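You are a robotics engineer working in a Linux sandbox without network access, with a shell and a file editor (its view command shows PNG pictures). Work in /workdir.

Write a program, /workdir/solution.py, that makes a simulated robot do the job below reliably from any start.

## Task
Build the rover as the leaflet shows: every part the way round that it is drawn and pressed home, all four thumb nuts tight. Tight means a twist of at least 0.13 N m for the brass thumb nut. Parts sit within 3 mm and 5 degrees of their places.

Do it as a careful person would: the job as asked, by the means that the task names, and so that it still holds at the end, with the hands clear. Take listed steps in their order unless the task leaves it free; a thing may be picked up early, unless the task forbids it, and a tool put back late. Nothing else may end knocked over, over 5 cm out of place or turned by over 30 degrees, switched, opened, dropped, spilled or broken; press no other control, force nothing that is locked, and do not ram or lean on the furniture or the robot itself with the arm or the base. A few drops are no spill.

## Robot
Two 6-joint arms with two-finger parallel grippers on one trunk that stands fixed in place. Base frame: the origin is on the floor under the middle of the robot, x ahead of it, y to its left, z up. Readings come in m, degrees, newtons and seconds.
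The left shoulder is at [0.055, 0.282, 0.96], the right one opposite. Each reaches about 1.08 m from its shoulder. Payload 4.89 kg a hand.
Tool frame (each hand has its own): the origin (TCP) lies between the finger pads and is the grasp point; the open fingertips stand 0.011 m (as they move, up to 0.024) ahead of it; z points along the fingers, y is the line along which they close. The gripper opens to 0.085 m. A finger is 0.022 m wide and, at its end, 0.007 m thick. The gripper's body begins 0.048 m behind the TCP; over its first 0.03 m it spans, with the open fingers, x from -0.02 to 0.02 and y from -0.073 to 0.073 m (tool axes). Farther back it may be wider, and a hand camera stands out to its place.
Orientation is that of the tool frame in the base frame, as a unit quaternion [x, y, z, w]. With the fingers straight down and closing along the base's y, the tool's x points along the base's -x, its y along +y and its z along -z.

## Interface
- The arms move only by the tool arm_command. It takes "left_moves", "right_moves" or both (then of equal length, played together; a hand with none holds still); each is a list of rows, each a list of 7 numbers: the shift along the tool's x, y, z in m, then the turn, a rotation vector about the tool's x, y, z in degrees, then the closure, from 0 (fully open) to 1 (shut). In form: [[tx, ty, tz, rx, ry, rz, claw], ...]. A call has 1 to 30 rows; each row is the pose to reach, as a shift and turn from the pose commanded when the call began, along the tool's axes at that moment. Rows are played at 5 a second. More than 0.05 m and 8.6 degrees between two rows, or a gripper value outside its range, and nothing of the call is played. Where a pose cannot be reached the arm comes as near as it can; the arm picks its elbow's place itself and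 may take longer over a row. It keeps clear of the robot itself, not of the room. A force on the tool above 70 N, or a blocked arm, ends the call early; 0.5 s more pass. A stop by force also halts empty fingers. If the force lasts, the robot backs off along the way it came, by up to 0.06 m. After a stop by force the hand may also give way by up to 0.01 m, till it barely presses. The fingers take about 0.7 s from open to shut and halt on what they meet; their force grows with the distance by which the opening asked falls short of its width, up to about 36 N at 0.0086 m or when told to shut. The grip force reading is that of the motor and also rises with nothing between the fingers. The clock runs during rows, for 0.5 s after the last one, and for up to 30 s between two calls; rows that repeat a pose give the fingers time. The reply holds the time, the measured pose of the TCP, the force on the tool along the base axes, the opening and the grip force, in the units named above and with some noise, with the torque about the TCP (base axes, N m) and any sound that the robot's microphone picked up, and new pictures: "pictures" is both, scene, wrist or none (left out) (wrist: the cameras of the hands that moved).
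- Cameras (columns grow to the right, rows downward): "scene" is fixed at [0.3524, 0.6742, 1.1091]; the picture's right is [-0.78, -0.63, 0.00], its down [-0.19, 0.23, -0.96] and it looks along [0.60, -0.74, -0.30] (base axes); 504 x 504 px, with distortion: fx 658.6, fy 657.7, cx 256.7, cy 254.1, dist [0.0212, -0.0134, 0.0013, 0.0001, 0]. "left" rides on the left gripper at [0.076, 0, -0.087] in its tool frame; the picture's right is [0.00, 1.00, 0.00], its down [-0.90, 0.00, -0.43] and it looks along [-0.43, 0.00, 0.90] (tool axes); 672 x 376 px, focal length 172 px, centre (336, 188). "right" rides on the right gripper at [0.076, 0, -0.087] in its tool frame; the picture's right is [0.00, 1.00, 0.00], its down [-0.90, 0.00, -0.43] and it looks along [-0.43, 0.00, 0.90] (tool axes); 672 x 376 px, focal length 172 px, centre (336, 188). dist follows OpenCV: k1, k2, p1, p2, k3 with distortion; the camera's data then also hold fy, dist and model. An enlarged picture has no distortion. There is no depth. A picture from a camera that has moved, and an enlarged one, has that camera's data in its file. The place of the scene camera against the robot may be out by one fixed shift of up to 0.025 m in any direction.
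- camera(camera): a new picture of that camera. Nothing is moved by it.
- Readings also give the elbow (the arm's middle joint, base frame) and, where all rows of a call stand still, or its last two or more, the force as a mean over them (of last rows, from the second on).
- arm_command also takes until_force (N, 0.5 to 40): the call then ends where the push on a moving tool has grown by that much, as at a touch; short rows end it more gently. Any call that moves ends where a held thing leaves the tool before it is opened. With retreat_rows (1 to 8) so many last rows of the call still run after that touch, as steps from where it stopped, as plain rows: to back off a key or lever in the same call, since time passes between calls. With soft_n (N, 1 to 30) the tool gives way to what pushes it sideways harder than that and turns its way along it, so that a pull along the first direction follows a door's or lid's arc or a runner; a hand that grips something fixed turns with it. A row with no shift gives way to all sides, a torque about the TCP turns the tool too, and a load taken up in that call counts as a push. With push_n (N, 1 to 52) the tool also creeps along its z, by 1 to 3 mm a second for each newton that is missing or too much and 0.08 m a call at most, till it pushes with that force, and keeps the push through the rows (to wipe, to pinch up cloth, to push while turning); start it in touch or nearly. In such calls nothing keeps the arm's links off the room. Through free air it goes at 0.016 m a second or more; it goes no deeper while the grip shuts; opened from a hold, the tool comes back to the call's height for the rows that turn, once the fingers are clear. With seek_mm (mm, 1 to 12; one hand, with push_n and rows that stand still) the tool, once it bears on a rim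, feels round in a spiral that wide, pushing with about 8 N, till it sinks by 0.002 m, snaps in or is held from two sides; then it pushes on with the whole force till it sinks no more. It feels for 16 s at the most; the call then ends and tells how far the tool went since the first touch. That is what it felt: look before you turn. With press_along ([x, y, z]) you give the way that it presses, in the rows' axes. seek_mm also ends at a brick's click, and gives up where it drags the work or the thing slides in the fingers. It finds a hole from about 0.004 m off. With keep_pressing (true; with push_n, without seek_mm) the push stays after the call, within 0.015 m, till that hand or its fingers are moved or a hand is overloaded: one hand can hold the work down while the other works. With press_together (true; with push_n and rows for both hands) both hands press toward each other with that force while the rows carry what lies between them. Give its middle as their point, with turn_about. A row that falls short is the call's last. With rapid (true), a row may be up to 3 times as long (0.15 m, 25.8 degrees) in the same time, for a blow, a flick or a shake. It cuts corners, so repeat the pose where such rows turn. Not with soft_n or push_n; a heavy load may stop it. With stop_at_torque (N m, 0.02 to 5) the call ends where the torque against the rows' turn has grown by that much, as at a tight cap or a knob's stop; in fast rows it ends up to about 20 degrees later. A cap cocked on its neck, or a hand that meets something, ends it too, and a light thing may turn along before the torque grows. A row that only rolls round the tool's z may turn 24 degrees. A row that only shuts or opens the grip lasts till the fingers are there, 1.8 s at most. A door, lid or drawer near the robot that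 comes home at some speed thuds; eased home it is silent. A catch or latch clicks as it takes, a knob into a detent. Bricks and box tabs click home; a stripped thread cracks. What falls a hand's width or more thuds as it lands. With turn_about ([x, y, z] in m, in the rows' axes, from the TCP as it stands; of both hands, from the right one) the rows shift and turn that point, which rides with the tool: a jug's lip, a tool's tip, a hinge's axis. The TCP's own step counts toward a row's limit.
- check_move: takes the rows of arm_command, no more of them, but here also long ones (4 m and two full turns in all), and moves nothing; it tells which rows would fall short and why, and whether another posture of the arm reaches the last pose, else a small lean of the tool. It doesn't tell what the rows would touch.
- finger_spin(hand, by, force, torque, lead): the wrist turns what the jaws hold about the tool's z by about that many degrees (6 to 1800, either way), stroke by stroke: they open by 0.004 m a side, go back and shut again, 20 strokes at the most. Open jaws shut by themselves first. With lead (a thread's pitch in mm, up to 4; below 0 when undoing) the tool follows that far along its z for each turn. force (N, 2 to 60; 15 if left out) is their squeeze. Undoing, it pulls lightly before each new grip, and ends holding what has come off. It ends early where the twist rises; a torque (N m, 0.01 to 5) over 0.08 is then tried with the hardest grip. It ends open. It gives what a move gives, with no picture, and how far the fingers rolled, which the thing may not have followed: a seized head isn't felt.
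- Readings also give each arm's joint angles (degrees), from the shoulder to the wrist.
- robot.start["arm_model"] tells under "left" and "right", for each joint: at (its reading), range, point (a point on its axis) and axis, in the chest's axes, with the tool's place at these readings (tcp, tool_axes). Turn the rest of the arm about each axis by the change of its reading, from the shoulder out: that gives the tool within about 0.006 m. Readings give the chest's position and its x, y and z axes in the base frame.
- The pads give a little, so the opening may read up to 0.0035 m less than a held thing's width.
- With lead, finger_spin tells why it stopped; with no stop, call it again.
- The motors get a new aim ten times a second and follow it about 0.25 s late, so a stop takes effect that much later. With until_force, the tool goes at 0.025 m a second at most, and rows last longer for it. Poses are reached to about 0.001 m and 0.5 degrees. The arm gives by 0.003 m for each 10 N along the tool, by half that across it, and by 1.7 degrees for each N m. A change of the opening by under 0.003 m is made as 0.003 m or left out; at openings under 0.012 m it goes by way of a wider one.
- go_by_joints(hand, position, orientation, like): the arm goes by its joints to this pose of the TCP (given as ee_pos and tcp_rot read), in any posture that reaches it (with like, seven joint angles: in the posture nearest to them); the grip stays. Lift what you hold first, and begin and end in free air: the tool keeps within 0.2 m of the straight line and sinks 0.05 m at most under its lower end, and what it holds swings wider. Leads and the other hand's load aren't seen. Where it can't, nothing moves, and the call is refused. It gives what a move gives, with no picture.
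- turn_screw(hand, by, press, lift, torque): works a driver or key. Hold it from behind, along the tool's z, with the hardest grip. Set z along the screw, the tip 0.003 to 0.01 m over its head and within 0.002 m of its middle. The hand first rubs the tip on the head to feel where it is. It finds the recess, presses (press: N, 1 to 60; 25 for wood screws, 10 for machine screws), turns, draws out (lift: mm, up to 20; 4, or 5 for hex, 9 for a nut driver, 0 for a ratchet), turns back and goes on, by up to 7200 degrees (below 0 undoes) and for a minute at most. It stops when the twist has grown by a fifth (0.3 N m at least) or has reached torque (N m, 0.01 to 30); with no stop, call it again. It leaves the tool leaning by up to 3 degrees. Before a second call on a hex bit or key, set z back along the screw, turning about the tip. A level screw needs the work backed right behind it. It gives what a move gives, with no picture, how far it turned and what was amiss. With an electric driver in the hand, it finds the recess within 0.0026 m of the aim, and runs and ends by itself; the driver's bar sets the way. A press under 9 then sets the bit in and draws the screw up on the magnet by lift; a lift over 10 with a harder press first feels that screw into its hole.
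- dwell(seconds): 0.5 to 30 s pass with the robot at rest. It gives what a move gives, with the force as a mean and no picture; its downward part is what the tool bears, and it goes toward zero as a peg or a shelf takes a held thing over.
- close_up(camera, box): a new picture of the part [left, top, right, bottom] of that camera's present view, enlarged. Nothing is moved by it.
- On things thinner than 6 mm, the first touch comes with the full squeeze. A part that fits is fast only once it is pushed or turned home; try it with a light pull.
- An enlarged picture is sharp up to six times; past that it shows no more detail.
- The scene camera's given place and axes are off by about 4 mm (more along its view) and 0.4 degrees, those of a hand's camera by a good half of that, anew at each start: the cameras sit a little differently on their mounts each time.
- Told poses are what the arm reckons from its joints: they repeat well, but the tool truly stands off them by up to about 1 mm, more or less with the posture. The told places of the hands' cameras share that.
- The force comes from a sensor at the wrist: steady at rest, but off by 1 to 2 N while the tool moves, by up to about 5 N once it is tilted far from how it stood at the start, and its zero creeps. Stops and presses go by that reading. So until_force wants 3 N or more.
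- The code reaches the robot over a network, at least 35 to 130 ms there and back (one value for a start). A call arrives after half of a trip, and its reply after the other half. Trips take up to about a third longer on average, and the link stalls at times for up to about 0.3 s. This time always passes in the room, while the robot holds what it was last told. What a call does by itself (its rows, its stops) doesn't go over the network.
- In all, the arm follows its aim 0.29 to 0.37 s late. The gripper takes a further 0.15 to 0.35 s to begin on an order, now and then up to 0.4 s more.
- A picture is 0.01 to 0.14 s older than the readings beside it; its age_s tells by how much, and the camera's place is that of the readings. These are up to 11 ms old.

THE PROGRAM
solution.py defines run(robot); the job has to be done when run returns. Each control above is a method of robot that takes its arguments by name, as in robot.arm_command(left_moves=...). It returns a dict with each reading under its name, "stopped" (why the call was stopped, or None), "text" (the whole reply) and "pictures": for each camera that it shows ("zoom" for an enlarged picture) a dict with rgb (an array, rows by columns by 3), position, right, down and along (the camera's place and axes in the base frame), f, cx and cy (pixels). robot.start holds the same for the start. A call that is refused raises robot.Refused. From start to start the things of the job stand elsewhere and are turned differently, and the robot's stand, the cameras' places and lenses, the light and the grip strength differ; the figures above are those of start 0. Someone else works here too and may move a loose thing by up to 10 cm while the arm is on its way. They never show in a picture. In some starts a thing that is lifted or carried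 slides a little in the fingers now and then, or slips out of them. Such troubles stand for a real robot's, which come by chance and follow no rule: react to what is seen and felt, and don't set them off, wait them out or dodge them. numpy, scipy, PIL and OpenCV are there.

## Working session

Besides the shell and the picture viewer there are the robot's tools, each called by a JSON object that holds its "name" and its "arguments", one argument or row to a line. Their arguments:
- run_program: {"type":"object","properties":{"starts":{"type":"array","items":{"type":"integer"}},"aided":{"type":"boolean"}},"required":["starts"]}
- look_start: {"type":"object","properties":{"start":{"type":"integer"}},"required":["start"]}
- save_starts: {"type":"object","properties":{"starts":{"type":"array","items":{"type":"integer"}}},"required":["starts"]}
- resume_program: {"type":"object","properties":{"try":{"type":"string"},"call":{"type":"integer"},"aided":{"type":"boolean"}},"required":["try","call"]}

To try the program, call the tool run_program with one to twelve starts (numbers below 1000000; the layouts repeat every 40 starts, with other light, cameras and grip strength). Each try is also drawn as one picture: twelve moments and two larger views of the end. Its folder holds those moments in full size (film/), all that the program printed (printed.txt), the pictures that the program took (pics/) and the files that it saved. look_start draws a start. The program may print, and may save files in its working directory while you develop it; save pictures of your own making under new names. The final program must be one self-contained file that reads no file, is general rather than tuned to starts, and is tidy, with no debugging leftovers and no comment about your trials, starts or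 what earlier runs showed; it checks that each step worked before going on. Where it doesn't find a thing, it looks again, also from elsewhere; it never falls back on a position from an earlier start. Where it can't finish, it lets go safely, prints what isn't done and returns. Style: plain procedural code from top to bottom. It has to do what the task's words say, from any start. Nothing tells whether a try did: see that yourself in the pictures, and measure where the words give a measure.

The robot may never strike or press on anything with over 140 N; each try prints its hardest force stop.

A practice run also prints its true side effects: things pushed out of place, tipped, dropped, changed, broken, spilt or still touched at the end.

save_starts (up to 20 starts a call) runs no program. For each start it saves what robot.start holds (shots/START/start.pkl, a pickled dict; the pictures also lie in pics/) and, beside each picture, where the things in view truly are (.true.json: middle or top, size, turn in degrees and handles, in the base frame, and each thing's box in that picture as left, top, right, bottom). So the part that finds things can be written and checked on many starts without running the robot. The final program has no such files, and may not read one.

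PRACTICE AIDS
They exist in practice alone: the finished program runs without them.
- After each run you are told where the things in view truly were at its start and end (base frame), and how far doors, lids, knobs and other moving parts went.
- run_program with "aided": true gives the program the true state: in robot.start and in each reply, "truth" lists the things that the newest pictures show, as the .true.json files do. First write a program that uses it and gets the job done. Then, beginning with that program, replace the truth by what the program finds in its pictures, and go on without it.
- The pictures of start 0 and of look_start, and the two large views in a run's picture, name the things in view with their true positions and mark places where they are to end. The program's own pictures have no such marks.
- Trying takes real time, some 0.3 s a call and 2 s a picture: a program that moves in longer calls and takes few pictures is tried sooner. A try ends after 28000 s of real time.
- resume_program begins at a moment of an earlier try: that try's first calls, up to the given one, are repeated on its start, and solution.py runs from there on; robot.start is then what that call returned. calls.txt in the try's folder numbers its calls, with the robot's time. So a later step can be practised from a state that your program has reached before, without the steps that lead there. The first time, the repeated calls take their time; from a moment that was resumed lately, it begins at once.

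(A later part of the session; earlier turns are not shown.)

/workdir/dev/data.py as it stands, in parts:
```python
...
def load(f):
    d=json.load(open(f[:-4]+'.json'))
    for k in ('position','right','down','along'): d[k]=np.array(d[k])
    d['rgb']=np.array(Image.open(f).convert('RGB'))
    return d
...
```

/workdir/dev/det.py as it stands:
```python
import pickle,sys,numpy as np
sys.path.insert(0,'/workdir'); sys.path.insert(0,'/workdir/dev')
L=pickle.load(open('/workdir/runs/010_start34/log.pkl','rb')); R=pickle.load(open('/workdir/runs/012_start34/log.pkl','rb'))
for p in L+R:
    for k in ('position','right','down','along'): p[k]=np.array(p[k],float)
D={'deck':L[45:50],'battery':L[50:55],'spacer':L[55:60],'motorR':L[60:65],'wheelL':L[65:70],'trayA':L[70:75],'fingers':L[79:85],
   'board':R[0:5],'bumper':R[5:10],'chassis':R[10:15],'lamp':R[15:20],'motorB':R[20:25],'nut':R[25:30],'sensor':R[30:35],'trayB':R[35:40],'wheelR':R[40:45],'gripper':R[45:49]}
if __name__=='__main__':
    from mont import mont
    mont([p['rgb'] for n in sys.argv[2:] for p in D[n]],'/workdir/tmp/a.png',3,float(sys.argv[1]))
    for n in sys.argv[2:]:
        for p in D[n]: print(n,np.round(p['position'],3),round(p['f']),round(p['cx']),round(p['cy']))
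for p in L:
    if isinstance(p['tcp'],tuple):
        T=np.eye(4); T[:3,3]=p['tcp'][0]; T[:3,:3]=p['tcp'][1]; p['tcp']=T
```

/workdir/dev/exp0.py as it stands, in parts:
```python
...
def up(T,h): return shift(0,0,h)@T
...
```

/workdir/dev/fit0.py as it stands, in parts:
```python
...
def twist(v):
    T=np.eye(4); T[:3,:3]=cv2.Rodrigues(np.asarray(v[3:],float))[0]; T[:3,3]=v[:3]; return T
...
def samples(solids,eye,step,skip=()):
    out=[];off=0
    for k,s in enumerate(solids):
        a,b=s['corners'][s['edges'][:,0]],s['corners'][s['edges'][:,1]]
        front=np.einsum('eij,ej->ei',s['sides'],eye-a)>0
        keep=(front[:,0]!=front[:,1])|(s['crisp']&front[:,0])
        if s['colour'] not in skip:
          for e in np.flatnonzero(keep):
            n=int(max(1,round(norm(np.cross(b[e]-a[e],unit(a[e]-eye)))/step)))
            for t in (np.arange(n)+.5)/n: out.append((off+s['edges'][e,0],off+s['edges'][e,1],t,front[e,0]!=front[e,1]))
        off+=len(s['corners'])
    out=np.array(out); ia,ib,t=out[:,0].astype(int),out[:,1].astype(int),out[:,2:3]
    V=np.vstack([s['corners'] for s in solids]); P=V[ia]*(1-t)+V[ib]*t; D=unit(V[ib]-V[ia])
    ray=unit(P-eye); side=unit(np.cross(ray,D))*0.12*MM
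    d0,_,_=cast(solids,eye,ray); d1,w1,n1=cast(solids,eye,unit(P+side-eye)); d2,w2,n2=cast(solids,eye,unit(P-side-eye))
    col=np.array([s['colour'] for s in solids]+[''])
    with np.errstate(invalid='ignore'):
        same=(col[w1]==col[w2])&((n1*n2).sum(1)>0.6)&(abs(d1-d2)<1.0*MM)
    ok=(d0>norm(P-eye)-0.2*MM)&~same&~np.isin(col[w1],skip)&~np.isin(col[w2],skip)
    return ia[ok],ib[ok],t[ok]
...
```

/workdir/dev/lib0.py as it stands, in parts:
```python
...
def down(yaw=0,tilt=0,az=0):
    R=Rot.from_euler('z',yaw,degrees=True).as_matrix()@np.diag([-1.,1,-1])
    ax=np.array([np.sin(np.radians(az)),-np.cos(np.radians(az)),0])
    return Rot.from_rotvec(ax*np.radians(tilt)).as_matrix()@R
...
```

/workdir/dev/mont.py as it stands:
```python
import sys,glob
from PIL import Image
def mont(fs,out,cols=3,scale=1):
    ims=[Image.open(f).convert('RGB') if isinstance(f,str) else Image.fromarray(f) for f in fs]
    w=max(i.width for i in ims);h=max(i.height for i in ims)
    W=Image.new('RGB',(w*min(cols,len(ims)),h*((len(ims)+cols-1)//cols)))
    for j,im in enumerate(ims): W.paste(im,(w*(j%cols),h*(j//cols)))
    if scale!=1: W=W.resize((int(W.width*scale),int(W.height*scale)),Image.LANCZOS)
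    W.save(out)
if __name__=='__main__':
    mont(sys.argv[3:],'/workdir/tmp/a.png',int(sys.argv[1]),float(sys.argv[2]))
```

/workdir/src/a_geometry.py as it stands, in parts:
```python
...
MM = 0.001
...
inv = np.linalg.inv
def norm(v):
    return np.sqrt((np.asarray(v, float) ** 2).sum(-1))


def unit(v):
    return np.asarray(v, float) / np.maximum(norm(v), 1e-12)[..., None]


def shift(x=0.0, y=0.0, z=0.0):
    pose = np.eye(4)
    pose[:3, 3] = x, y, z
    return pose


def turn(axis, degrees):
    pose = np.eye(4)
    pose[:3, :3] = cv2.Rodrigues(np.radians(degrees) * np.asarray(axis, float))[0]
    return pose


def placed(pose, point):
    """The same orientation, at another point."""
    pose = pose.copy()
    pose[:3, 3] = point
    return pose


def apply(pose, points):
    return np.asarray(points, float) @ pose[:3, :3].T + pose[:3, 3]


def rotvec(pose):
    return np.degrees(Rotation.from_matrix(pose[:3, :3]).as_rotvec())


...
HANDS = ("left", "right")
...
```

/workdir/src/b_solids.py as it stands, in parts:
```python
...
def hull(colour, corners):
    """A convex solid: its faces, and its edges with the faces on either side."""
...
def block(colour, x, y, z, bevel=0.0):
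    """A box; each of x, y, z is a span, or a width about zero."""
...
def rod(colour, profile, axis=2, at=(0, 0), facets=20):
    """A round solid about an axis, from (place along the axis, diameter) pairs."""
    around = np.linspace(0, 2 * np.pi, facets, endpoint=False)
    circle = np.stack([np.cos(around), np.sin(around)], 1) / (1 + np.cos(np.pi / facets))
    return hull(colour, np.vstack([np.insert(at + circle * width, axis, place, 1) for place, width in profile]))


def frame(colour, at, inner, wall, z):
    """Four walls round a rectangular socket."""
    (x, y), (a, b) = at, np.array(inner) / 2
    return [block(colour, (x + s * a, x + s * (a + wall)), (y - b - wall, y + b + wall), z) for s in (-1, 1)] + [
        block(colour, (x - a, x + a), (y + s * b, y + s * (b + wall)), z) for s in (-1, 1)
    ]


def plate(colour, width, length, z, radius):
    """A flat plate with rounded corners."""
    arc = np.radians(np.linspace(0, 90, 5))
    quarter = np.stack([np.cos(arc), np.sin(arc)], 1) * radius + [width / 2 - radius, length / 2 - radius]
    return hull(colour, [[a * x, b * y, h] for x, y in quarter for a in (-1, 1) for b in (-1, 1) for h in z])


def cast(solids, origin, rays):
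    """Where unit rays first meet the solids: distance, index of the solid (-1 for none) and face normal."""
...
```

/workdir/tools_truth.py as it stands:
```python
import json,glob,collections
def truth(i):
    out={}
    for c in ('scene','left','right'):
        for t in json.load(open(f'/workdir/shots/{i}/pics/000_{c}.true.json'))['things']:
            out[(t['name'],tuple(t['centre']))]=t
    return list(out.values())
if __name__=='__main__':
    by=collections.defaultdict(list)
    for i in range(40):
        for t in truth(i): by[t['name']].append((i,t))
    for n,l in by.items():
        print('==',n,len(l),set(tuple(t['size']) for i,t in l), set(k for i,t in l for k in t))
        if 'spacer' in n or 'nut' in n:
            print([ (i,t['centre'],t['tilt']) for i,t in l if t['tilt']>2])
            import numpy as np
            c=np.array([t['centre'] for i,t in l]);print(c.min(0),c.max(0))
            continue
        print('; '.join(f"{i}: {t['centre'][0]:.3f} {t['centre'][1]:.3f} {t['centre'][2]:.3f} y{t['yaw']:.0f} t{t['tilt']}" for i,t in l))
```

View /workdir/tmp/a.png

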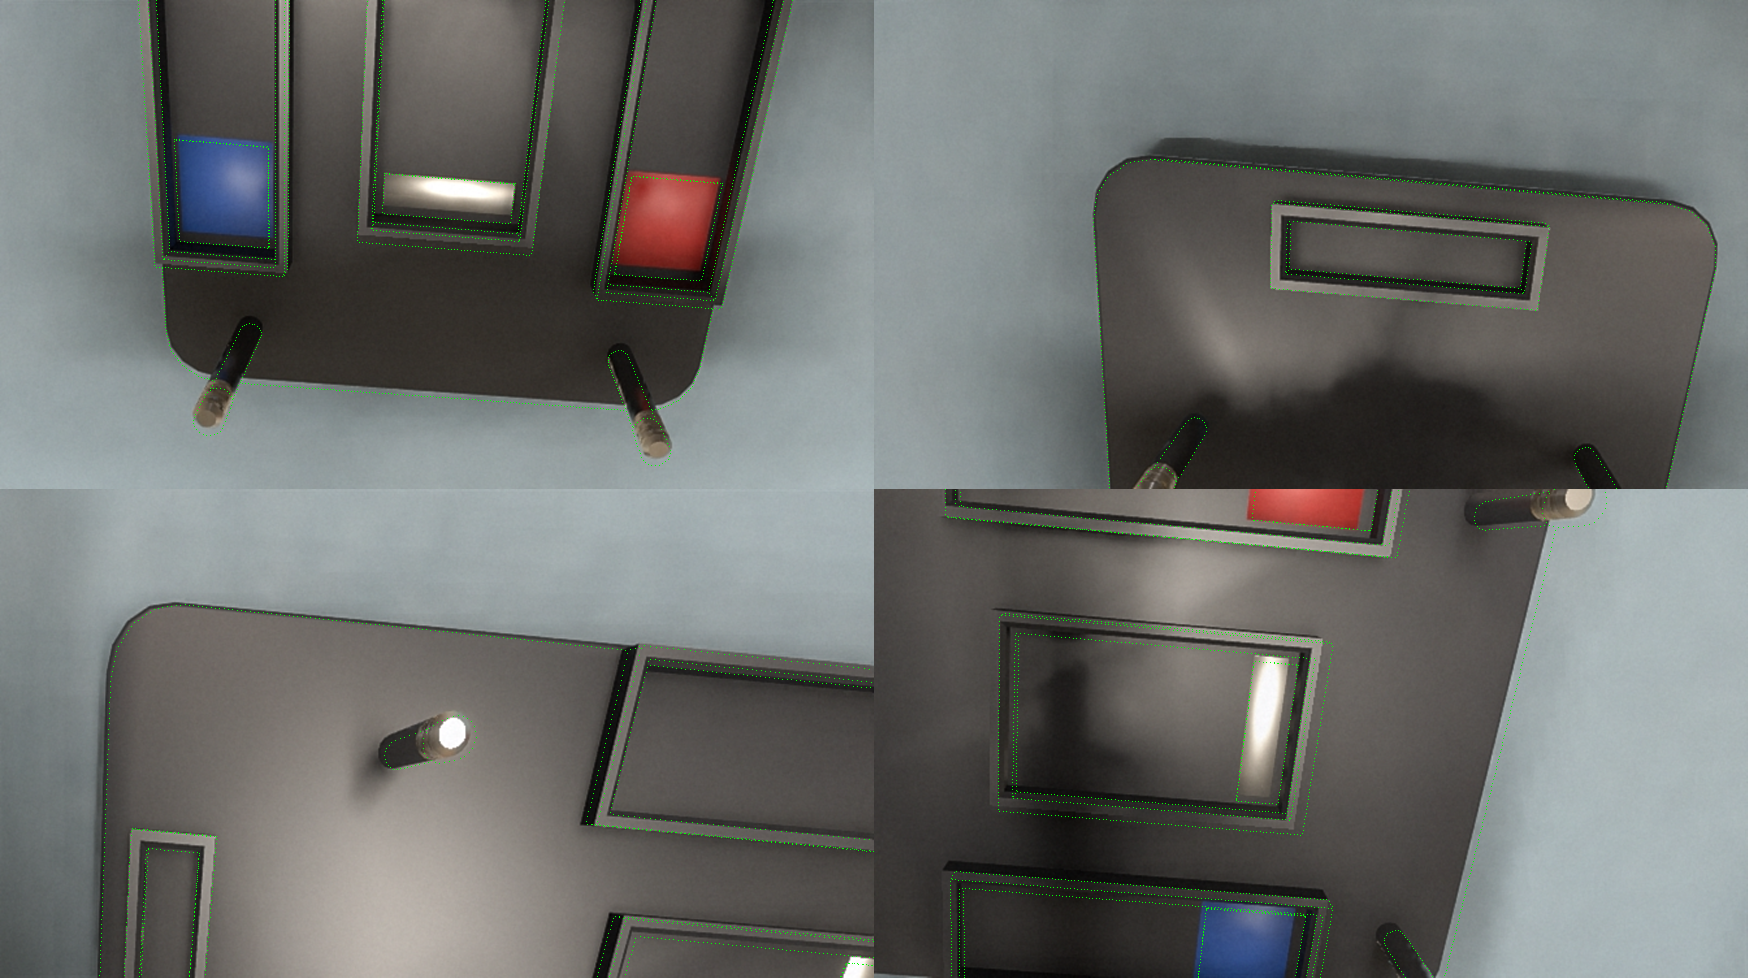

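```bash
cd /workdir
cat >> src/b_solids.py <<'E'


def moved(solids, pose):
    """The solids, put at a pose."""
    spin = pose[:3, :3].T
    return [
        {
            **solid,
            "corners": apply(pose, solid["corners"]),
            "middle": apply(pose, solid["middle"]),
            "normals": solid["normals"] @ spin,
            "offsets": solid["offsets"] + solid["normals"] @ spin @ pose[:3, 3],
            "sides": solid["sides"] @ spin,
        }
        for solid in solids
    ]
E
cat > src/c_parts.py <<'E'


# ---------------------------------------------------------------- the kit
# Each part is described as it sits in the rover: y forward, z up.

TABLE = 0.74
POSTS = [(-37, -76), (37, -76), (-37, 42), (37, 42)]


def chassis_shape():
    solids = [plate("black", 108, 176, (13, 17), 10), block("steel", 24, (-49.5, -42.5), (17, 17.3))]
    solids += frame("black", (0, -26), (27.4, 49.6), 2, (17, 22))
    solids += frame("black", (0, 77), (40.6, 8.6), 2.5, (17, 23))
    for x, colour in ((42, "red"), (-42, "blue")):
        solids += frame("black", (x, -26), (20.4, 67.4), 2, (17, 22))
        solids.append(block(colour, (x - 8.5, x + 8.5), (-57, -39), (17, 17.3)))
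    for post in POSTS:
        solids.append(rod("black", [(17, 4.4), (45, 4.4)], at=post, facets=10))
        solids.append(rod("steel", [(45, 4.8), (53.3, 4.8), (54, 3.4)], at=post, facets=10))
    return solids


def battery_shape():
    def section(y, inset):
        rim = [(12 - inset, 8.5 - inset), (13 - inset, 7.5 - inset)]
        return [[a * x, y, 8.5 + b * z] for x, z in rim for a in (-1, 1) for b in (-1, 1)]

    return [
        hull("orange", section(-12.6, 0) + section(23, 0) + section(24, 1)),
        hull("black", section(-12.6, 0) + section(-20, 0) + section(-21, 1)),
        rod("steel", [(-24, 7.8), (-21, 7.8)], 1, (6.2, 8.5), 8),
        rod("steel", [(-24, 5.2), (-21, 5.2)], 1, (-6.2, 8.5), 8),
    ]


def motor_shape(colour, side):
    return [
        block("yellow", 19, (-9, 33), (0, 22.5), 1),
        block("yellow", 19, (-33, -9), (0, 3), 0.5),
        rod("steel", [(-24, 18.6), (-9, 18.6)], 1, (0, 12)),
        rod(colour, [(-33, 16), (-31.5, 18.6), (-24, 18.6)], 1, (0, 12)),
        rod("black", [(side * 9.5, 5.6), (side * 9.55, 5.6)], 0, (20, 11), 12),
    ]


def wheel_shape():
    """About the z axis, the axle pointing down."""
    return [
        rod("black", [(-10, 52.3), (-7.8, 56), (7.8, 56), (10, 52.3)], facets=32),
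        rod("yellow", [(-10.1, 42), (10.1, 42)], facets=24),
        rod("yellow", [(-15, 9.2), (-10.1, 9.2)], facets=12),
        rod("steel", [(-26, 3.4), (-25.2, 5), (-15, 5)], facets=12),
    ]


def deck_shape():
    solids = [block("teal", 96, 160, (0, 3))]
    solids += [rod("hole", [(-0.05, 6), (3.05, 6)], at=(x, y + 8), facets=12) for x, y in POSTS]
    solids += frame("black", (0, -6), (12.6, 40.6), 3, (3, 14)) + frame("black", (0, 70), (14.6, 8.6), 2.2, (3, 11))
    return solids + [rod("black", [(3, 14.6), (10, 14.6)], at=(0, -64)), rod("hole", [(9, 8.4), (10.05, 8.4)], at=(0, -64))]


def board_shape():
    return [
        plate("red", 42.2, 58, (0, 1.6), 1.5),
        block("black", 12, 40, (-10, 0)),
        block("steel", 12, (-30, -16), (1.6, 11.6), 0.3),
        block("black", 12.5, (0, 12), (1.6, 2.5)),
        block("black", (18.2, 20.6), (-20, 26), (1.6, 10.2)),
        block("black", (-20.6, -18.2), (-20, 26), (1.6, 10.2)),
    ]


def sensor_shape():
    solids = [block("black", 14, 8, (-7, 0), 0.4), block("black", 20.4, 13, (0, 3.8), 0.3)]
    solids.append(block("blue", 44.8, (-5.3, -3.9), (3.8, 24)))
    for x in (-13, 13):
        solids += [rod("grey", [(-3.9, 16), (8.2, 16)], 1, (x, 14)), rod("black", [(8, 12), (8.25, 12)], 1, (x, 14))]
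    return solids


def tray_shape(colour):
    return [block(colour, 213, 273, (0, 5))] + frame(colour, (0, 0), (213, 273), 3.7, (0, 10))


def white_tray_shape():
    pegs = [rod("black", [(5, 4), (15, 4)], at=(x, -11), facets=8) for x in (-80, -30, 20, 70)]
    return tray_shape("white") + pegs + [block("black", (x - 3, x + 3), (34, 126), (5, 17)) for x in (-45, 45)]


def tan_tray_shape():
    solids = tray_shape("tan") + [rod("black", [(5, 14.6), (12, 14.6)], at=(30, 105))]
    solids += frame("black", (-50, 105), (14.6, 8.6), 2.2, (5, 13)) + frame("black", (-45, 5), (40.8, 8.8), 2.5, (5, 12))
    return solids + frame("black", (68, -50), (12.8, 40.8), 2.8, (5, 16.5))


SHAPES = {
    "chassis": chassis_shape(),
    "bumper": [block("red", 84, 15, (0, 12), 1.3), block("red", 40, 8, (-6, 0), 0.3)],
    "battery": battery_shape(),
    "red motor": motor_shape("red", 1),
    "blue motor": motor_shape("blue", -1),
    "wheel": wheel_shape(),
    "spacer": [rod("white", [(-14, 12.9), (14, 12.9)]), rod("black", [(-14.05, 5.7), (14.05, 5.7)], facets=12)],
    "deck": deck_shape(),
    "nut": [
        rod("brass", [(2.5, 19.8), (11, 19.8)]),
        rod("brass", [(0, 12), (2.5, 12)]),
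        rod("black", [(-0.05, 5.4), (11.05, 5.4)], facets=12),
    ],
    "board": board_shape(),
    "lamp": [
        rod("black", [(-6.2, 6.4), (-5.5, 7.8), (0, 7.8)], facets=12),
        rod("black", [(0, 17.8), (5, 17.8)]),
        rod("orange", [(5, 17), (16, 16.6), (20.6, 12.1)]),
    ],
    "sensor": sensor_shape(),
    "white tray": white_tray_shape(),
    "tan tray": tan_tray_shape(),
}


# ---------------------------------------------------------------- the gripper


def fingertip(opening):
    """How far the fingertips stand ahead of the TCP at an opening (both in mm)."""
    return np.sqrt(57.5**2 - (opening / 2 - 5.7) ** 2) - 33.6


def closure(opening):
    """The claw value that gives an opening in mm."""
    return float(np.interp(opening, [0, 13.2, 25.2, 43.2, 60, 85.2], [1, 0.85, 0.7, 0.5, 0.3, 0]))


@functools.cache
def gripper_shape(opening):
    """The two pads first, then the links, the body and the camera, in the tool's frame."""
    a, t = opening / 2, fingertip(opening)
    knee = np.array([0.62 * a + 9.7, 0.62 * t - 57])
    links = [
        (7.5, [(a + 7, t - 6), (a + 11.5, t - 7), (a + 13.5, t - 13), (a + 13.5, t - 50), (a + 7, t - 50)]),
        (13.5, [(a + 1.5, t - 42), (a + 8, t - 38), (a + 28, t - 44), (a + 32, t - 51), (a + 26, t - 58), (a + 3, t - 52)]),
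        (13.5, [(a + 2, t - 46), (a + 14, t - 46), (19, -78), (8, -78)]),
        (17.8, [knee + [-6.5, 3], knee + [6.5, 3], (7, -84), (20, -84)]),
        (11, [(a + 20, t - 52), (a + 32, t - 50), (0.4 * a + 59, t - 96), (0.4 * a + 52, t - 103), (28, -92), (28, -76)]),
    ]
    pad = [(7.5, t), (10, t - 1), (11, t - 3.5), (11, t - 37.5)]
    solids = [hull("black", [[b * x, s * y, z] for x, z in pad for b in (-1, 1) for y in (a, a + 7.3)]) for s in (-1, 1)]
    solids += [hull("black", [[b * x, s * y, z] for y, z in side for b in (-1, 1)]) for x, side in links for s in (-1, 1)]
    return solids + [
        hull("black", [[b * 17, s * y, z] for y, z in ((18, -48), (40, -76), (38, -100)) for b in (-1, 1) for s in (-1, 1)]),
        rod("black", [(-96, 66), (-101, 76), (-190, 78)], facets=12),
        block("black", (-54, -30), 33, (-119, -81)),
        hull("black", [[x, y, z] for x, z in ((36, -115), (36, -127), (75, -100), (75, -111)) for y in (-7, 7)]),
        hull("black", [[x, y, z] for x, z in ((65, -92), (86, -81), (99, -104), (77, -116)) for y in (-16, 16)]),
    ]
E
sed -i '1i import functools\n' src/a_geometry.py
cat > src/d_vision.py <<'E'


# ---------------------------------------------------------------- fitting shapes to pictures

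MOUNT = np.array([[0, -0.9024, -0.4308, 0.076], [1, 0, 0, 0], [0, -0.4308, 0.9024, -0.087], [0, 0, 0, 1.0]])
CORRECTION = {hand: np.eye(4) for hand in HANDS}

# Per colour: log red/green, log blue/green, and how light it is where that can be told (else nan).
PALETTE = {
    "red": (1.25, 0.0, np.nan),
    "orange": (0.62, -0.95, np.nan),
    "yellow": (0.22, -1.3, np.nan),
    "brass": (0.28, -0.75, np.nan),
    "blue": (-0.38, 0.65, np.nan),
    "teal": (-0.95, 0.0, np.nan),
    "tan": (0.22, -0.26, np.nan),
    "white": (0.02, -0.05, 0.3),
    "steel": (0.03, -0.06, np.nan),
    "grey": (0.0, 0.0, np.nan),
    "black": (0.03, -0.03, -1.2),
    "hole": (0.0, 0.0, np.nan),
    "": (0.0, 0.0, np.nan),
}
COLOURS = list(PALETTE)
TINTS = np.array(list(PALETTE.values()))
BLACK, NOTHING = COLOURS.index("black"), COLOURS.index("")


def lens(picture):
    """The camera's pose for a picture."""
    return picture["camera"] @ CORRECTION[picture["hand"]]


def pixels(picture, points):
    """Where points, given in the camera's frame, fall in the picture."""
    return points[..., :2] / np.maximum(points[..., 2:], 0.005) * picture["f"] + picture["centre"]


def inside(picture, spots, border=3):
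    return ((spots > border) & (spots < np.array(picture["rgb"].shape[1::-1]) - border)).all(-1)


def sample(image, spots):
    spots = (spots - 0.5).astype(np.float32)
    return cv2.remap(image, spots[..., 0], spots[..., 1], cv2.INTER_LINEAR, borderMode=cv2.BORDER_REPLICATE)


def tint(rgb):
    logs = np.log(rgb + np.float32(12))
    return np.stack([logs[..., 0] - logs[..., 1], logs[..., 2] - logs[..., 1], np.log(rgb.mean(-1) + np.float32(12))], -1)


def outline(solids, eye, step):
    """Points on the edges that show from the eye: place, direction, and colour and facing on either side."""
    ends = np.vstack([solid["corners"][solid["edges"]] for solid in solids])
    sides = np.vstack([solid["sides"] for solid in solids])
    front = np.einsum("eij,ej->ei", sides, eye - ends[:, 0]) > 0
    ends = ends[(front[:, 0] != front[:, 1]) | (front[:, 0] & np.concatenate([solid["crisp"] for solid in solids]))]
    along = ends[:, 1] - ends[:, 0]
    total = np.concatenate([[0], np.cumsum(norm(np.cross(along, unit(ends[:, 0] - eye))))])
    place = np.interp(np.arange(step / 2, total[-1], step), total, np.arange(len(total)))
    edge = np.minimum(place.astype(int), len(ends) - 1)
    points, along = ends[edge, 0] + along[edge] * (place - edge)[:, None], unit(along[edge])
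    across = unit(np.cross(points - eye, along))
    rays = unit(points - eye + across * np.array([-0.12, 0, 0.12])[:, None, None] * MM)
    depth, which, facing = (v.reshape(3, len(points), -1) for v in cast(solids, eye, rays.reshape(-1, 3)))
    depth = np.minimum(depth[..., 0], 9.0)
    colour = np.array([COLOURS.index(solid["colour"]) for solid in solids] + [NOTHING])[which[::2, :, 0]]
    flush = (colour[0] == colour[1]) & ((facing[0] * facing[2]).sum(1) > 0.6) & (abs(depth[0] - depth[2]) < MM)
    shows = (depth[1] > norm(points - eye) - 0.2 * MM) & ~flush
    return points[shows], across[shows], colour.T[shows], facing[::2].swapaxes(0, 1)[shows]


def edges_in(picture, solids, pose, spacing):
    """The unhidden outline of solids at a pose, in the camera's frame, with the step in tint expected across it."""
    camera = lens(picture)
    to_camera = inv(camera) @ pose
    distance = np.median([norm(apply(to_camera, solid["middle"])) for solid in solids])
    points, across, colour, facing = outline(solids, inv(to_camera)[:3, 3], spacing * distance / picture["f"])
    points, across = apply(to_camera, points), across @ to_camera[:3, :3].T
    spots = pixels(picture, points)
    keep = inside(picture, spots) & (points[:, 2] > 0.02)
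    for blocker, where in picture["blockers"]:
        seen_from = inv(where) @ camera
        for aside in (-0.7 * MM, 0.7 * MM):
            rays = unit(points[keep] + aside * across[keep]) @ seen_from[:3, :3].T
            keep[keep] = cast(blocker, seen_from[:3, 3], rays)[0] > norm(points[keep]) + 0.3 * MM
    points, across, spots, colour, upward = points[keep], across[keep], spots[keep], colour[keep], facing[keep] @ pose[2, :3]
    step = TINTS[colour[:, 1]] - TINTS[colour[:, 0]]
    dark = colour == BLACK
    step[:, 2] = np.where(dark[:, 0] != dark[:, 1], 1.0 * dark[:, 0] - dark[:, 1], 0)
    alike = colour[:, 0] == colour[:, 1]
    step[alike, 2] = 0.7 * np.diff(np.maximum(upward[alike], 0))[:, 0]
    along = np.cross(across, points)
    tangent = unit(pixels(picture, points + 1e-3 * along) - spots)
    return {"points": points, "spots": spots, "normals": tangent[:, ::-1] * [-1, 1], "colour": colour, "step": step}


def profiles(picture, edges, reach):
    """Across each edge point: offsets in pixels, and how well a real edge there suits the expected one."""
    offsets = np.arange(-reach - 2, reach + 2.1, 0.5)
    spots = edges["spots"][:, None] + edges["normals"][:, None] * offsets[:, None]
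    along = edges["normals"][:, None, ::-1] * [1, -1]
    rgb = sum(sample(picture["rgb"], spots + k * along) for k in (-1.5, 0, 1.5)) / 3
    slope = norm(rgb[:, 6:-2] - rgb[:, 2:-6]) / 2
    tints = tint(rgb)
    step = tints[:, 8:] - tints[:, :-8]
    sure = np.clip(norm(edges["step"]) / 0.35, 0, 1)[:, None]
    step[..., 2] *= np.where(abs(edges["step"][:, 2:]) > 0.1, 1, 0.4)
    suits = np.clip(0.25 + 1.5 * (unit(step) * unit(edges["step"])[:, None]).sum(-1), 0.05, 1)
    peak = np.zeros(slope.shape)
    peak[:, 1:-1] = (slope[:, 1:-1] >= slope[:, :-2]) & (slope[:, 1:-1] > slope[:, 2:])
    bend = np.minimum(np.roll(slope, 1, 1) - 2 * slope + np.roll(slope, -1, 1), -1e-6)
    exact = offsets[4:-4] + 0.25 * np.clip((np.roll(slope, 1, 1) - np.roll(slope, -1, 1)) / bend, -1, 1)
    faint = np.maximum(slope - 0.8, 0)
    return exact, peak * faint / (faint + 3) * (sure * suits + (1 - sure) * 0.6)


def nudge(twist):
    """The pose for a small shift (m) and turn (radians)."""
    return shift(*twist[:3]) @ turn(twist[3:], np.degrees(1))


def carried(pose):
    """The matrix that carries a small shift and turn from a pose's own axes into those it is given in."""
    spin = pose[:3, :3]
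    return np.block([[spin, np.cross(pose[:3, 3], spin.T).T], [np.zeros((3, 3)), spin]])


def edge_term(picture, solids, pose, reach, spacing=5):
    """Edge candidates for a picture, and how each point's offset changes as the solids move before the camera."""
    edges = edges_in(picture, solids, pose, spacing)
    points, normals = edges["points"], edges["normals"]
    if len(points) < 5:
        return None
    depth = points[:, 2:]
    pull = np.hstack([normals, -(normals * points[:, :2]).sum(1, keepdims=True) / depth]) * picture["f"] / depth
    scale = max(1.0, reach * picture["f"] / np.median(depth))
    offsets, worth = profiles(picture, edges, int(min(max(scale, 3), 40)))
    return {"slopes": np.hstack([pull, np.cross(points, pull)]), "offsets": offsets, "worth": worth, "scale": scale}


def best_step(terms, stiffness, rest):
    """Robust least squares: the unknowns that bring the edge points onto edges, held toward rest by stiffness."""
    step = np.zeros(len(rest))
    for narrow in (0.7, 0.5, 0.35, 0.25, 0.2):
        weights, pulls = stiffness.copy(), stiffness @ (rest - step)
        for term in terms:
            width = max(term["scale"] * narrow, 0.9)
            gaps = term["offsets"] - (term["slopes"] @ step)[:, None]
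            worth = term["worth"] * np.exp(-0.5 * (gaps / width) ** 2)
            best = np.arange(len(gaps)), worth.argmax(1)
            weighed = term["slopes"].T * worth[best] / width**2 * 0.3
            weights += weighed @ term["slopes"]
            pulls += weighed @ gaps[best]
        step += np.linalg.solve(weights, pulls)
    return step


def fit(solids, pose, pictures, reaches=(4, 2, 1), spread=(20, 20, 20, 30, 30, 30), axes=None):
    """The pose, near the given one, at which the solids suit the pictures; spread (mm, degrees) is along axes."""
    axes = placed(np.eye(4) if axes is None else axes, pose[:3, 3])
    stiffness = np.diag(1 / (np.array(spread) * np.repeat([MM, np.radians(1)], 3)) ** 2)
    gone = np.zeros(6)
    for reach in reaches:
        terms = []
        for picture in pictures:
            term = edge_term(picture, solids, pose, reach * MM)
            if term:
                terms.append({**term, "slopes": term["slopes"] @ carried(inv(lens(picture)) @ axes)})
        step = best_step(terms, stiffness, -gone)
        pose, gone = axes @ nudge(step) @ inv(axes) @ pose, gone + step
        axes = placed(axes, pose[:3, 3])
    return pose
E
cat > dev/core.py <<'E'
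import sys,glob,pickle,time,json,os
os.environ.setdefault('OMP_NUM_THREADS','1');os.environ.setdefault('OPENBLAS_NUM_THREADS','1')
sys.path.insert(0,'/workdir'); sys.path.insert(0,'/workdir/dev')
for _f in sorted(glob.glob('/workdir/src/*.py')): exec(compile(open(_f).read(),_f,'exec'))
cv2.setNumThreads(1)
from mont import mont
from data import load
from tools_truth import truth
np.set_printoptions(suppress=True,precision=2,linewidth=160)
def at(x,y,z,yaw=0,rx=0,ry=0): return shift(x,y,z)@turn(Z,yaw)@turn(X,rx)@turn(Y,ry)
def conv(p,hand=None,opening=85):
    T=np.eye(4); T[:3,0]=p['right'];T[:3,1]=p['down'];T[:3,2]=p['along'];T[:3,3]=p['position']
    u,s,vt=np.linalg.svd(T[:3,:3]); T[:3,:3]=u@vt
    op=int(round(p['opening']*1e3)) if 'opening' in p else opening
    return dict(camera=T,hand=hand or p['hand'],f=p['f'],centre=np.array([p['cx'],p['cy']]),rgb=cv2.GaussianBlur(p['rgb'].astype(np.float32),(0,0),0.7),blockers=[(gripper_shape(op),T@inv(MOUNT))])
def draw(p,items,k=1.0,crop=None,gain=1.0):
    sp=[edges_in(p,s,T,3/k)['spots'] for s,T in items]; im=np.clip(p['rgb']*gain,0,255).astype(np.uint8); lo=np.zeros(2)
    if crop is not None and len(sp[0]):
        lo=np.maximum(sp[0].min(0)-crop,0).astype(int); hi=(sp[0].max(0)+crop).astype(int); im=im[lo[1]:hi[1],lo[0]:hi[0]]
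    im=cv2.resize(im,None,fx=k,fy=k,interpolation=cv2.INTER_CUBIC)
    for uv in sp:
      for u,v in ((uv-lo)*k).astype(int):
        if 0<=v<im.shape[0] and 0<=u<im.shape[1]: im[v,u]=(0,255,0)
    return im
def ps(T): return '%s %s'%(np.round(T[:3,3]*1e3,1),np.round(Rotation.from_matrix(T[:3,:3]).as_euler('ZXY',degrees=True),2))
import warnings; warnings.filterwarnings('ignore',message='Gimbal')
E
cat > dev/t1.py <<'E'
from core import *
Lg=[conv(p) for p in pickle.load(open('../runs/013_start34/log.pkl','rb'))]
CORRECTION['left']=shift(-.0017,-.0013,.0021)@turn(unit([.1,.19,-.16]),.27)
rng=np.random.default_rng(0)
for a,b in((0,6),(6,12),(12,16),(16,20)):
    for k in range(3):
        t=time.time(); T=fit(SHAPES['chassis'],at(.6505+rng.normal()*.002,.0402+rng.normal()*.002,.74,85.44+rng.normal()),Lg[a:b],(5,3,1.5,1),(20,20,2,.2,.2,10)); print(a,ps(T),'%.2f'%(time.time()-t))
    if a==6: T6=T
    if a==0: T0=T
mont([draw(Lg[8],[(SHAPES['chassis'],T6)],1.4),draw(Lg[2],[(SHAPES['chassis'],T0)],1.4)],'../tmp/a.png',2,1)
E
cd dev; python t1.py
```

```text
0 [650.6  40.6 735.4] [85.52 -0.76  0.25] 0.55
0 [650.6  40.6 735.4] [85.52 -0.77  0.24] 0.57
0 [650.6  40.6 735.4] [85.53 -0.74  0.27] 0.61
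6 [649.1  40.8 738.7] [85.54 -0.13 -0.14] 0.57
6 [649.1  40.8 738.6] [85.54 -0.14 -0.13] 0.60
6 [649.1  40.8 738.6] [85.54 -0.14 -0.12] 0.82
12 [649.9  40.7 738.6] [85.52  0.96 -0.13] 0.40
12 [649.9  40.7 738.6] [85.53  0.97 -0.12] 0.39
12 [649.9  40.7 738.6] [85.52  0.96 -0.12] 0.36
16 [649.2  41.1 739.6] [85.79  0.04 -0.23] 0.40
16 [649.2  41.1 739.6] [85.79  0.05 -0.25] 0.35
16 [649.2  41.1 739.6] [85.79  0.03 -0.24] 0.37
```

View /workdir/tmp/a.png

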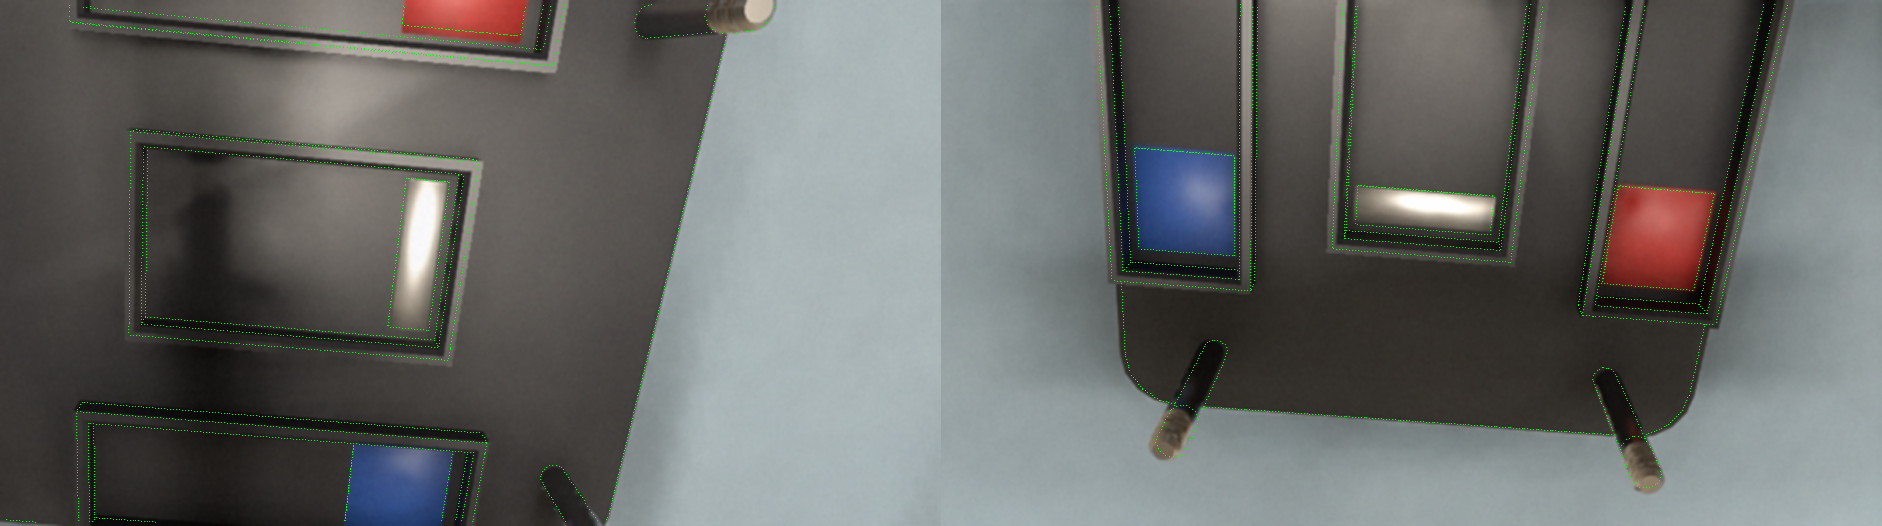

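```bash
cd /workdir/dev; cat > pf2.py <<'E'
from core import *
def pfit(jobs,par,free,reaches=(2,1.5,1,.7,.5),calib=(),say=True,psig=1.0):
    """jobs: dict(build,pose,pics,spread)"""
    nf=len(free); n=nf+6*len(jobs)+6*len(calib); gone=np.zeros(n); U=np.repeat([MM,np.radians(1)],3)
    sig=np.r_[np.full(nf,psig),np.concatenate([np.array(j.get('spread',(20,20,20,30,30,30)))*U for j in jobs]),np.tile(np.array([2,2,2,.25,.25,.25])*U,len(calib))]
    for reach in reaches:
        terms=[]
        for k,j in enumerate(jobs):
            sol=j['build'](par); V=np.vstack([s['corners'] for s in sol]); offs=np.cumsum([0]+[len(s['corners']) for s in sol]); Eg=np.vstack([s['edges']+o for s,o in zip(sol,offs)])
            dV=np.array([(np.vstack([s['corners'] for s in j['build']({**par,q:par[q]+.01})])-V)/.01 for q in free]).reshape(nf,len(V),3)
            for p in j['pics']:
                t=edge_term(p,sol,j['pose'],reach*MM)
                if not t: continue
                C=inv(lens(p))@j['pose']; P=apply(inv(C),edges_in(p,sol,j['pose'],5)['points'])
                a,d=V[Eg[:,0]],V[Eg[:,1]]-V[Eg[:,0]]; u=np.clip(((P[:,None]-a)*d).sum(-1)/(d*d).sum(-1),0,1); e=norm(a+u[...,None]*d-P[:,None]).argmin(1); u=u[np.arange(len(P)),e][:,None]
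                S=np.zeros((len(P),n)); dP=dV[:,Eg[e,0]]*(1-u)+dV[:,Eg[e,1]]*u
                S[:,:nf]=np.einsum('knj,nj->nk',dP,t['slopes'][:,:3]@C[:3,:3])
                S[:,nf+6*k:nf+6*k+6]=t['slopes']@carried(inv(lens(p))@placed(np.eye(4),j['pose'][:3,3]))
                if p['hand'] in calib: o=nf+6*len(jobs)+6*calib.index(p['hand']); S[:,o:o+6]=-t['slopes']
                terms.append({**t,'slopes':S})
        x=best_step(terms,np.diag(1/sig**2),-gone); gone+=x
        for i,q in enumerate(free): par[q]+=x[i]
        for k,j in enumerate(jobs): A=placed(np.eye(4),j['pose'][:3,3]); j['pose']=A@nudge(x[nf+6*k:nf+6*k+6])@inv(A)@j['pose']
        for i,h in enumerate(calib): o=nf+6*len(jobs)+6*i; CORRECTION[h]=CORRECTION[h]@nudge(x[o:o+6])
    if say:
        print(' '.join('%s=%.2f'%(q,par[q]) for q in free))
        for j in jobs: print('  ',ps(j['pose']))
        for h in calib: print('  cam',h,np.round(CORRECTION[h][:3,3]*1e3,2),np.round(rotvec(CORRECTION[h]),2))
E
cat > t2.py <<'E'
from pf2 import *
from det import D
Lg=[conv(p) for p in pickle.load(open('../runs/013_start34/log.pkl','rb'))]
CORRECTION['left']=shift(-.0017,-.0013,.0021)@turn(unit([.1,.19,-.16]),.27); CORRECTION['right']=shift(.0007,.00295,-.0002)@turn(X,.25)
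def ch(p):
    z=p['z']; s=[plate("black",p['w'],p['l'],(z-p['t'],z),10),block("steel",p['sw'],(p['s0'],p['s1']),(z,z+.3))]
    s+=frame("black",(0,p['by']),(p['bw'],p['bl']),p['bwall'],(z,p['bz']))+frame("black",(0,p['uy']),(p['uw'],p['ul']),p['uwall'],(z,p['uz']))
    for k,c in((1,'red'),(-1,'blue')):
        x=k*p['mx']; s+=frame("black",(x,p['my']),(p['mw'],p['ml']),p['mwall'],(z,p['mz'])); s.append(block(c,(x-p['pw'],x+p['pw']),(p['p0'],p['p1']),(z,z+.3)))
        for y in(p['y0'],p['y1']): s+=[rod("black",[(z,p['d1']),(p['z1'],p['d1'])],at=(k*p['px'],y),facets=10),rod("steel",[(p['z1'],p['d2']),(p['z2']-.7,p['d2']),(p['z2'],p['d3'])],at=(k*p['px'],y),facets=10)]
    return s
par=dict(z=17,w=108,l=176,t=4,sw=24,s0=-49.5,s1=-42.5,by=-26,bw=27.4,bl=49.6,bwall=2.4,bz=22,uy=77,uw=40.6,ul=8.6,uwall=2.5,uz=23,mx=42,my=-26,mw=20.4,ml=67.4,mwall=2.4,mz=22,pw=8.5,p0=-57,p1=-39,y0=-76,y1=42,px=37,d1=4.4,z1=45,d2=4.8,z2=54,d3=3.4)
j=dict(build=ch,pose=at(.650,.0405,.74,85.5),pics=Lg[:20:2]+[conv(p) for p in D['chassis']],spread=(20,20,.001,.001,.001,10))
pfit([j],par,[],(3,2),calib=('left',)); pfit([j],par,list(par),(2,2,1.5,1,1,.7,.5,.5),calib=('left',))
mont([draw(Lg[i],[(ch(par),j['pose'])],1.4) for i in(8,2,12,18)],'../tmp/a.png',2,1)
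E
python t2.py
```

```text
   [649.8  40.5 740. ] [85.43  0.   -0.  ]
  cam left [-2.17 -0.74 -0.08] [-0.01  0.29 -0.02]
z=17.45 w=108.96 l=176.47 t=2.28 sw=24.46 s0=-49.02 s1=-43.00 by=-26.58 bw=27.51 bl=48.44 bwall=2.54 bz=22.96 uy=76.09 uw=41.07 ul=10.44 uwall=1.65 uz=23.28 mx=41.57 my=-26.55 mw=19.67 ml=65.79 mwall=2.51 mz=22.96 pw=8.67 p0=-57.20 p1=-38.87 y0=-76.49 y1=41.64 px=37.53 d1=4.80 z1=44.89 d2=4.89 z2=53.88 d3=3.31
   [649.3  40.8 740. ] [85.44 -0.   -0.  ]
  cam left [-1.36 -1.12 -0.35] [-0.08  0.1  -0.09]
```

View /workdir/tmp/a.png

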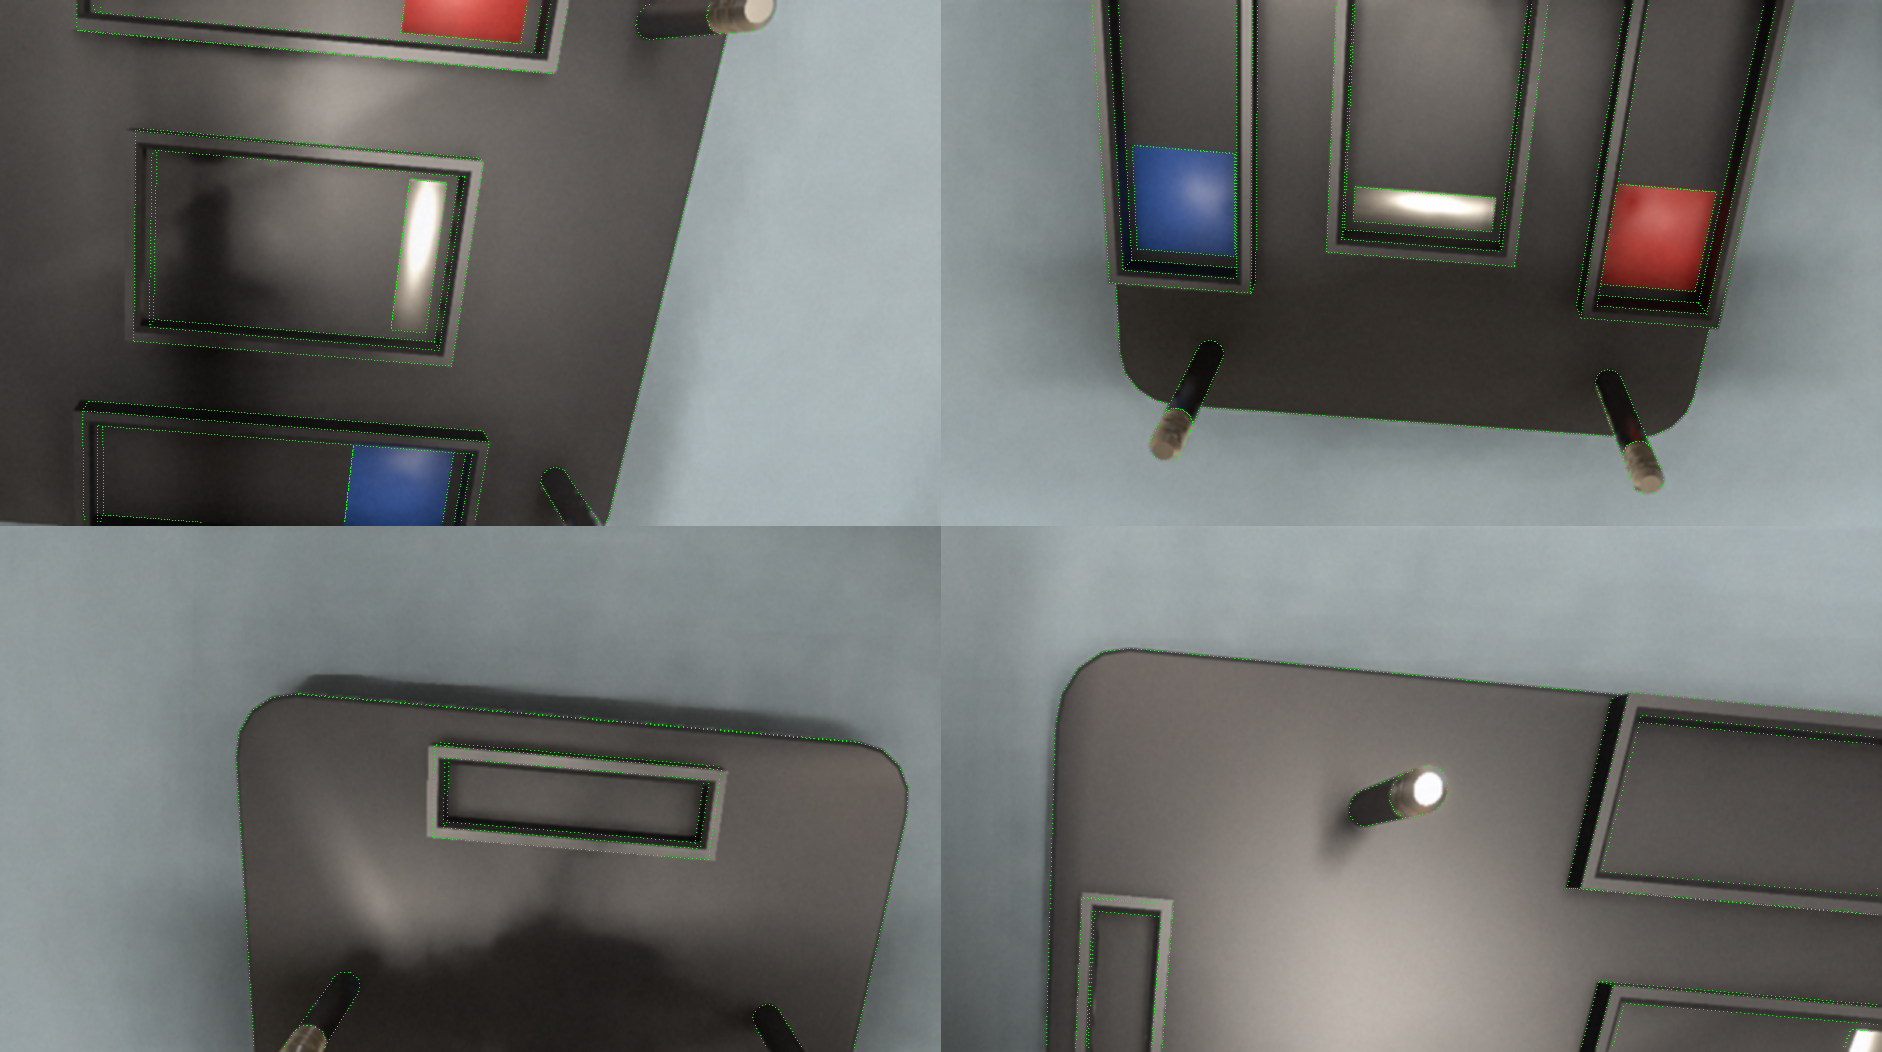

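```bash
cd /workdir/dev; cat > t3.py <<'E'
from pf2 import *
from det import D
Lg=[conv(p) for p in pickle.load(open('../runs/013_start34/log.pkl','rb'))]
CORRECTION['left']=shift(-.0019,-.001,.0003)@turn(Y,.2)
T=at(.6498,.0405,.74,85.46)
def strip(p,axis,rng,other,z,res=.05):
    a=np.arange(*rng,res); b=np.linspace(*other,40); A,B=np.meshgrid(a,b)
    P=np.stack([A,B,0*A+z] if axis==0 else [B,A,0*A+z],-1)*MM
    uv=pixels(p,apply(inv(lens(p))@T,P)); im=sample(p['rgb'],uv)*inside(p,uv)[...,None]
    return np.clip(255*(im/150)**.6,0,255).astype(np.uint8)
def ruler(rng,res=.05):
    im=np.full((26,len(np.arange(*rng,res)),3),255,np.uint8)
    for v in range(rng[0],rng[1]):
        u=int((v-rng[0])/res); cv2.line(im,(u,0),(u,10 if v%5==0 else 5),(0,0,0))
        if v%5==0: cv2.putText(im,str(v),(u-10,23),0,.4,(0,0,0))
    return im
rows=[]
for axis,rng,other,ids,z in ((0,(-58,58),(-30,-15),(2,3,8,9),22),(1,(-66,16),(-6,6),(2,3,8,9),22),(1,(-66,16),(38,46),(4,5,10,11),22),(1,(64,92),(-10,10),(12,16),23),(0,(-30,30),(75,79),(12,16,17),23)):
    for i in ids: rows.append(strip(Lg[i],axis,rng,other,z)); print(i,np.round(apply(inv(T),lens(Lg[i])[:3,3])*1e3),end=' ')
    rows.append(ruler(rng))
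W=max(r.shape[1] for r in rows)
from PIL import Image
Image.fromarray(np.vstack([np.pad(r,((0,2),(0,W-r.shape[1]),(0,0))) for r in rows])).save('../tmp/a.png')
E
python t3.py
```

```text
2 [ -5.  -0. 181.] 3 [ -5.  -0. 181.] 8 [ 27. -22. 180.] 9 [ 27. -22. 180.] 2 [ -5.  -0. 181.] 3 [ -5.  -0. 181.] 8 [ 27. -22. 180.] 9 [ 27. -22. 180.] 4 [ -5.  -0. 181.] 5 [ -5.  -0. 181.] 10 [ 27. -22. 180.] 11 [ 27. -22. 180.] 12 [ -4.  96. 181.] 16 [ 26.  73. 180.] 12 [ -4.  96. 181.] 16 [ 26.  73. 180.] 17 [ 26.  74. 180.] 
```

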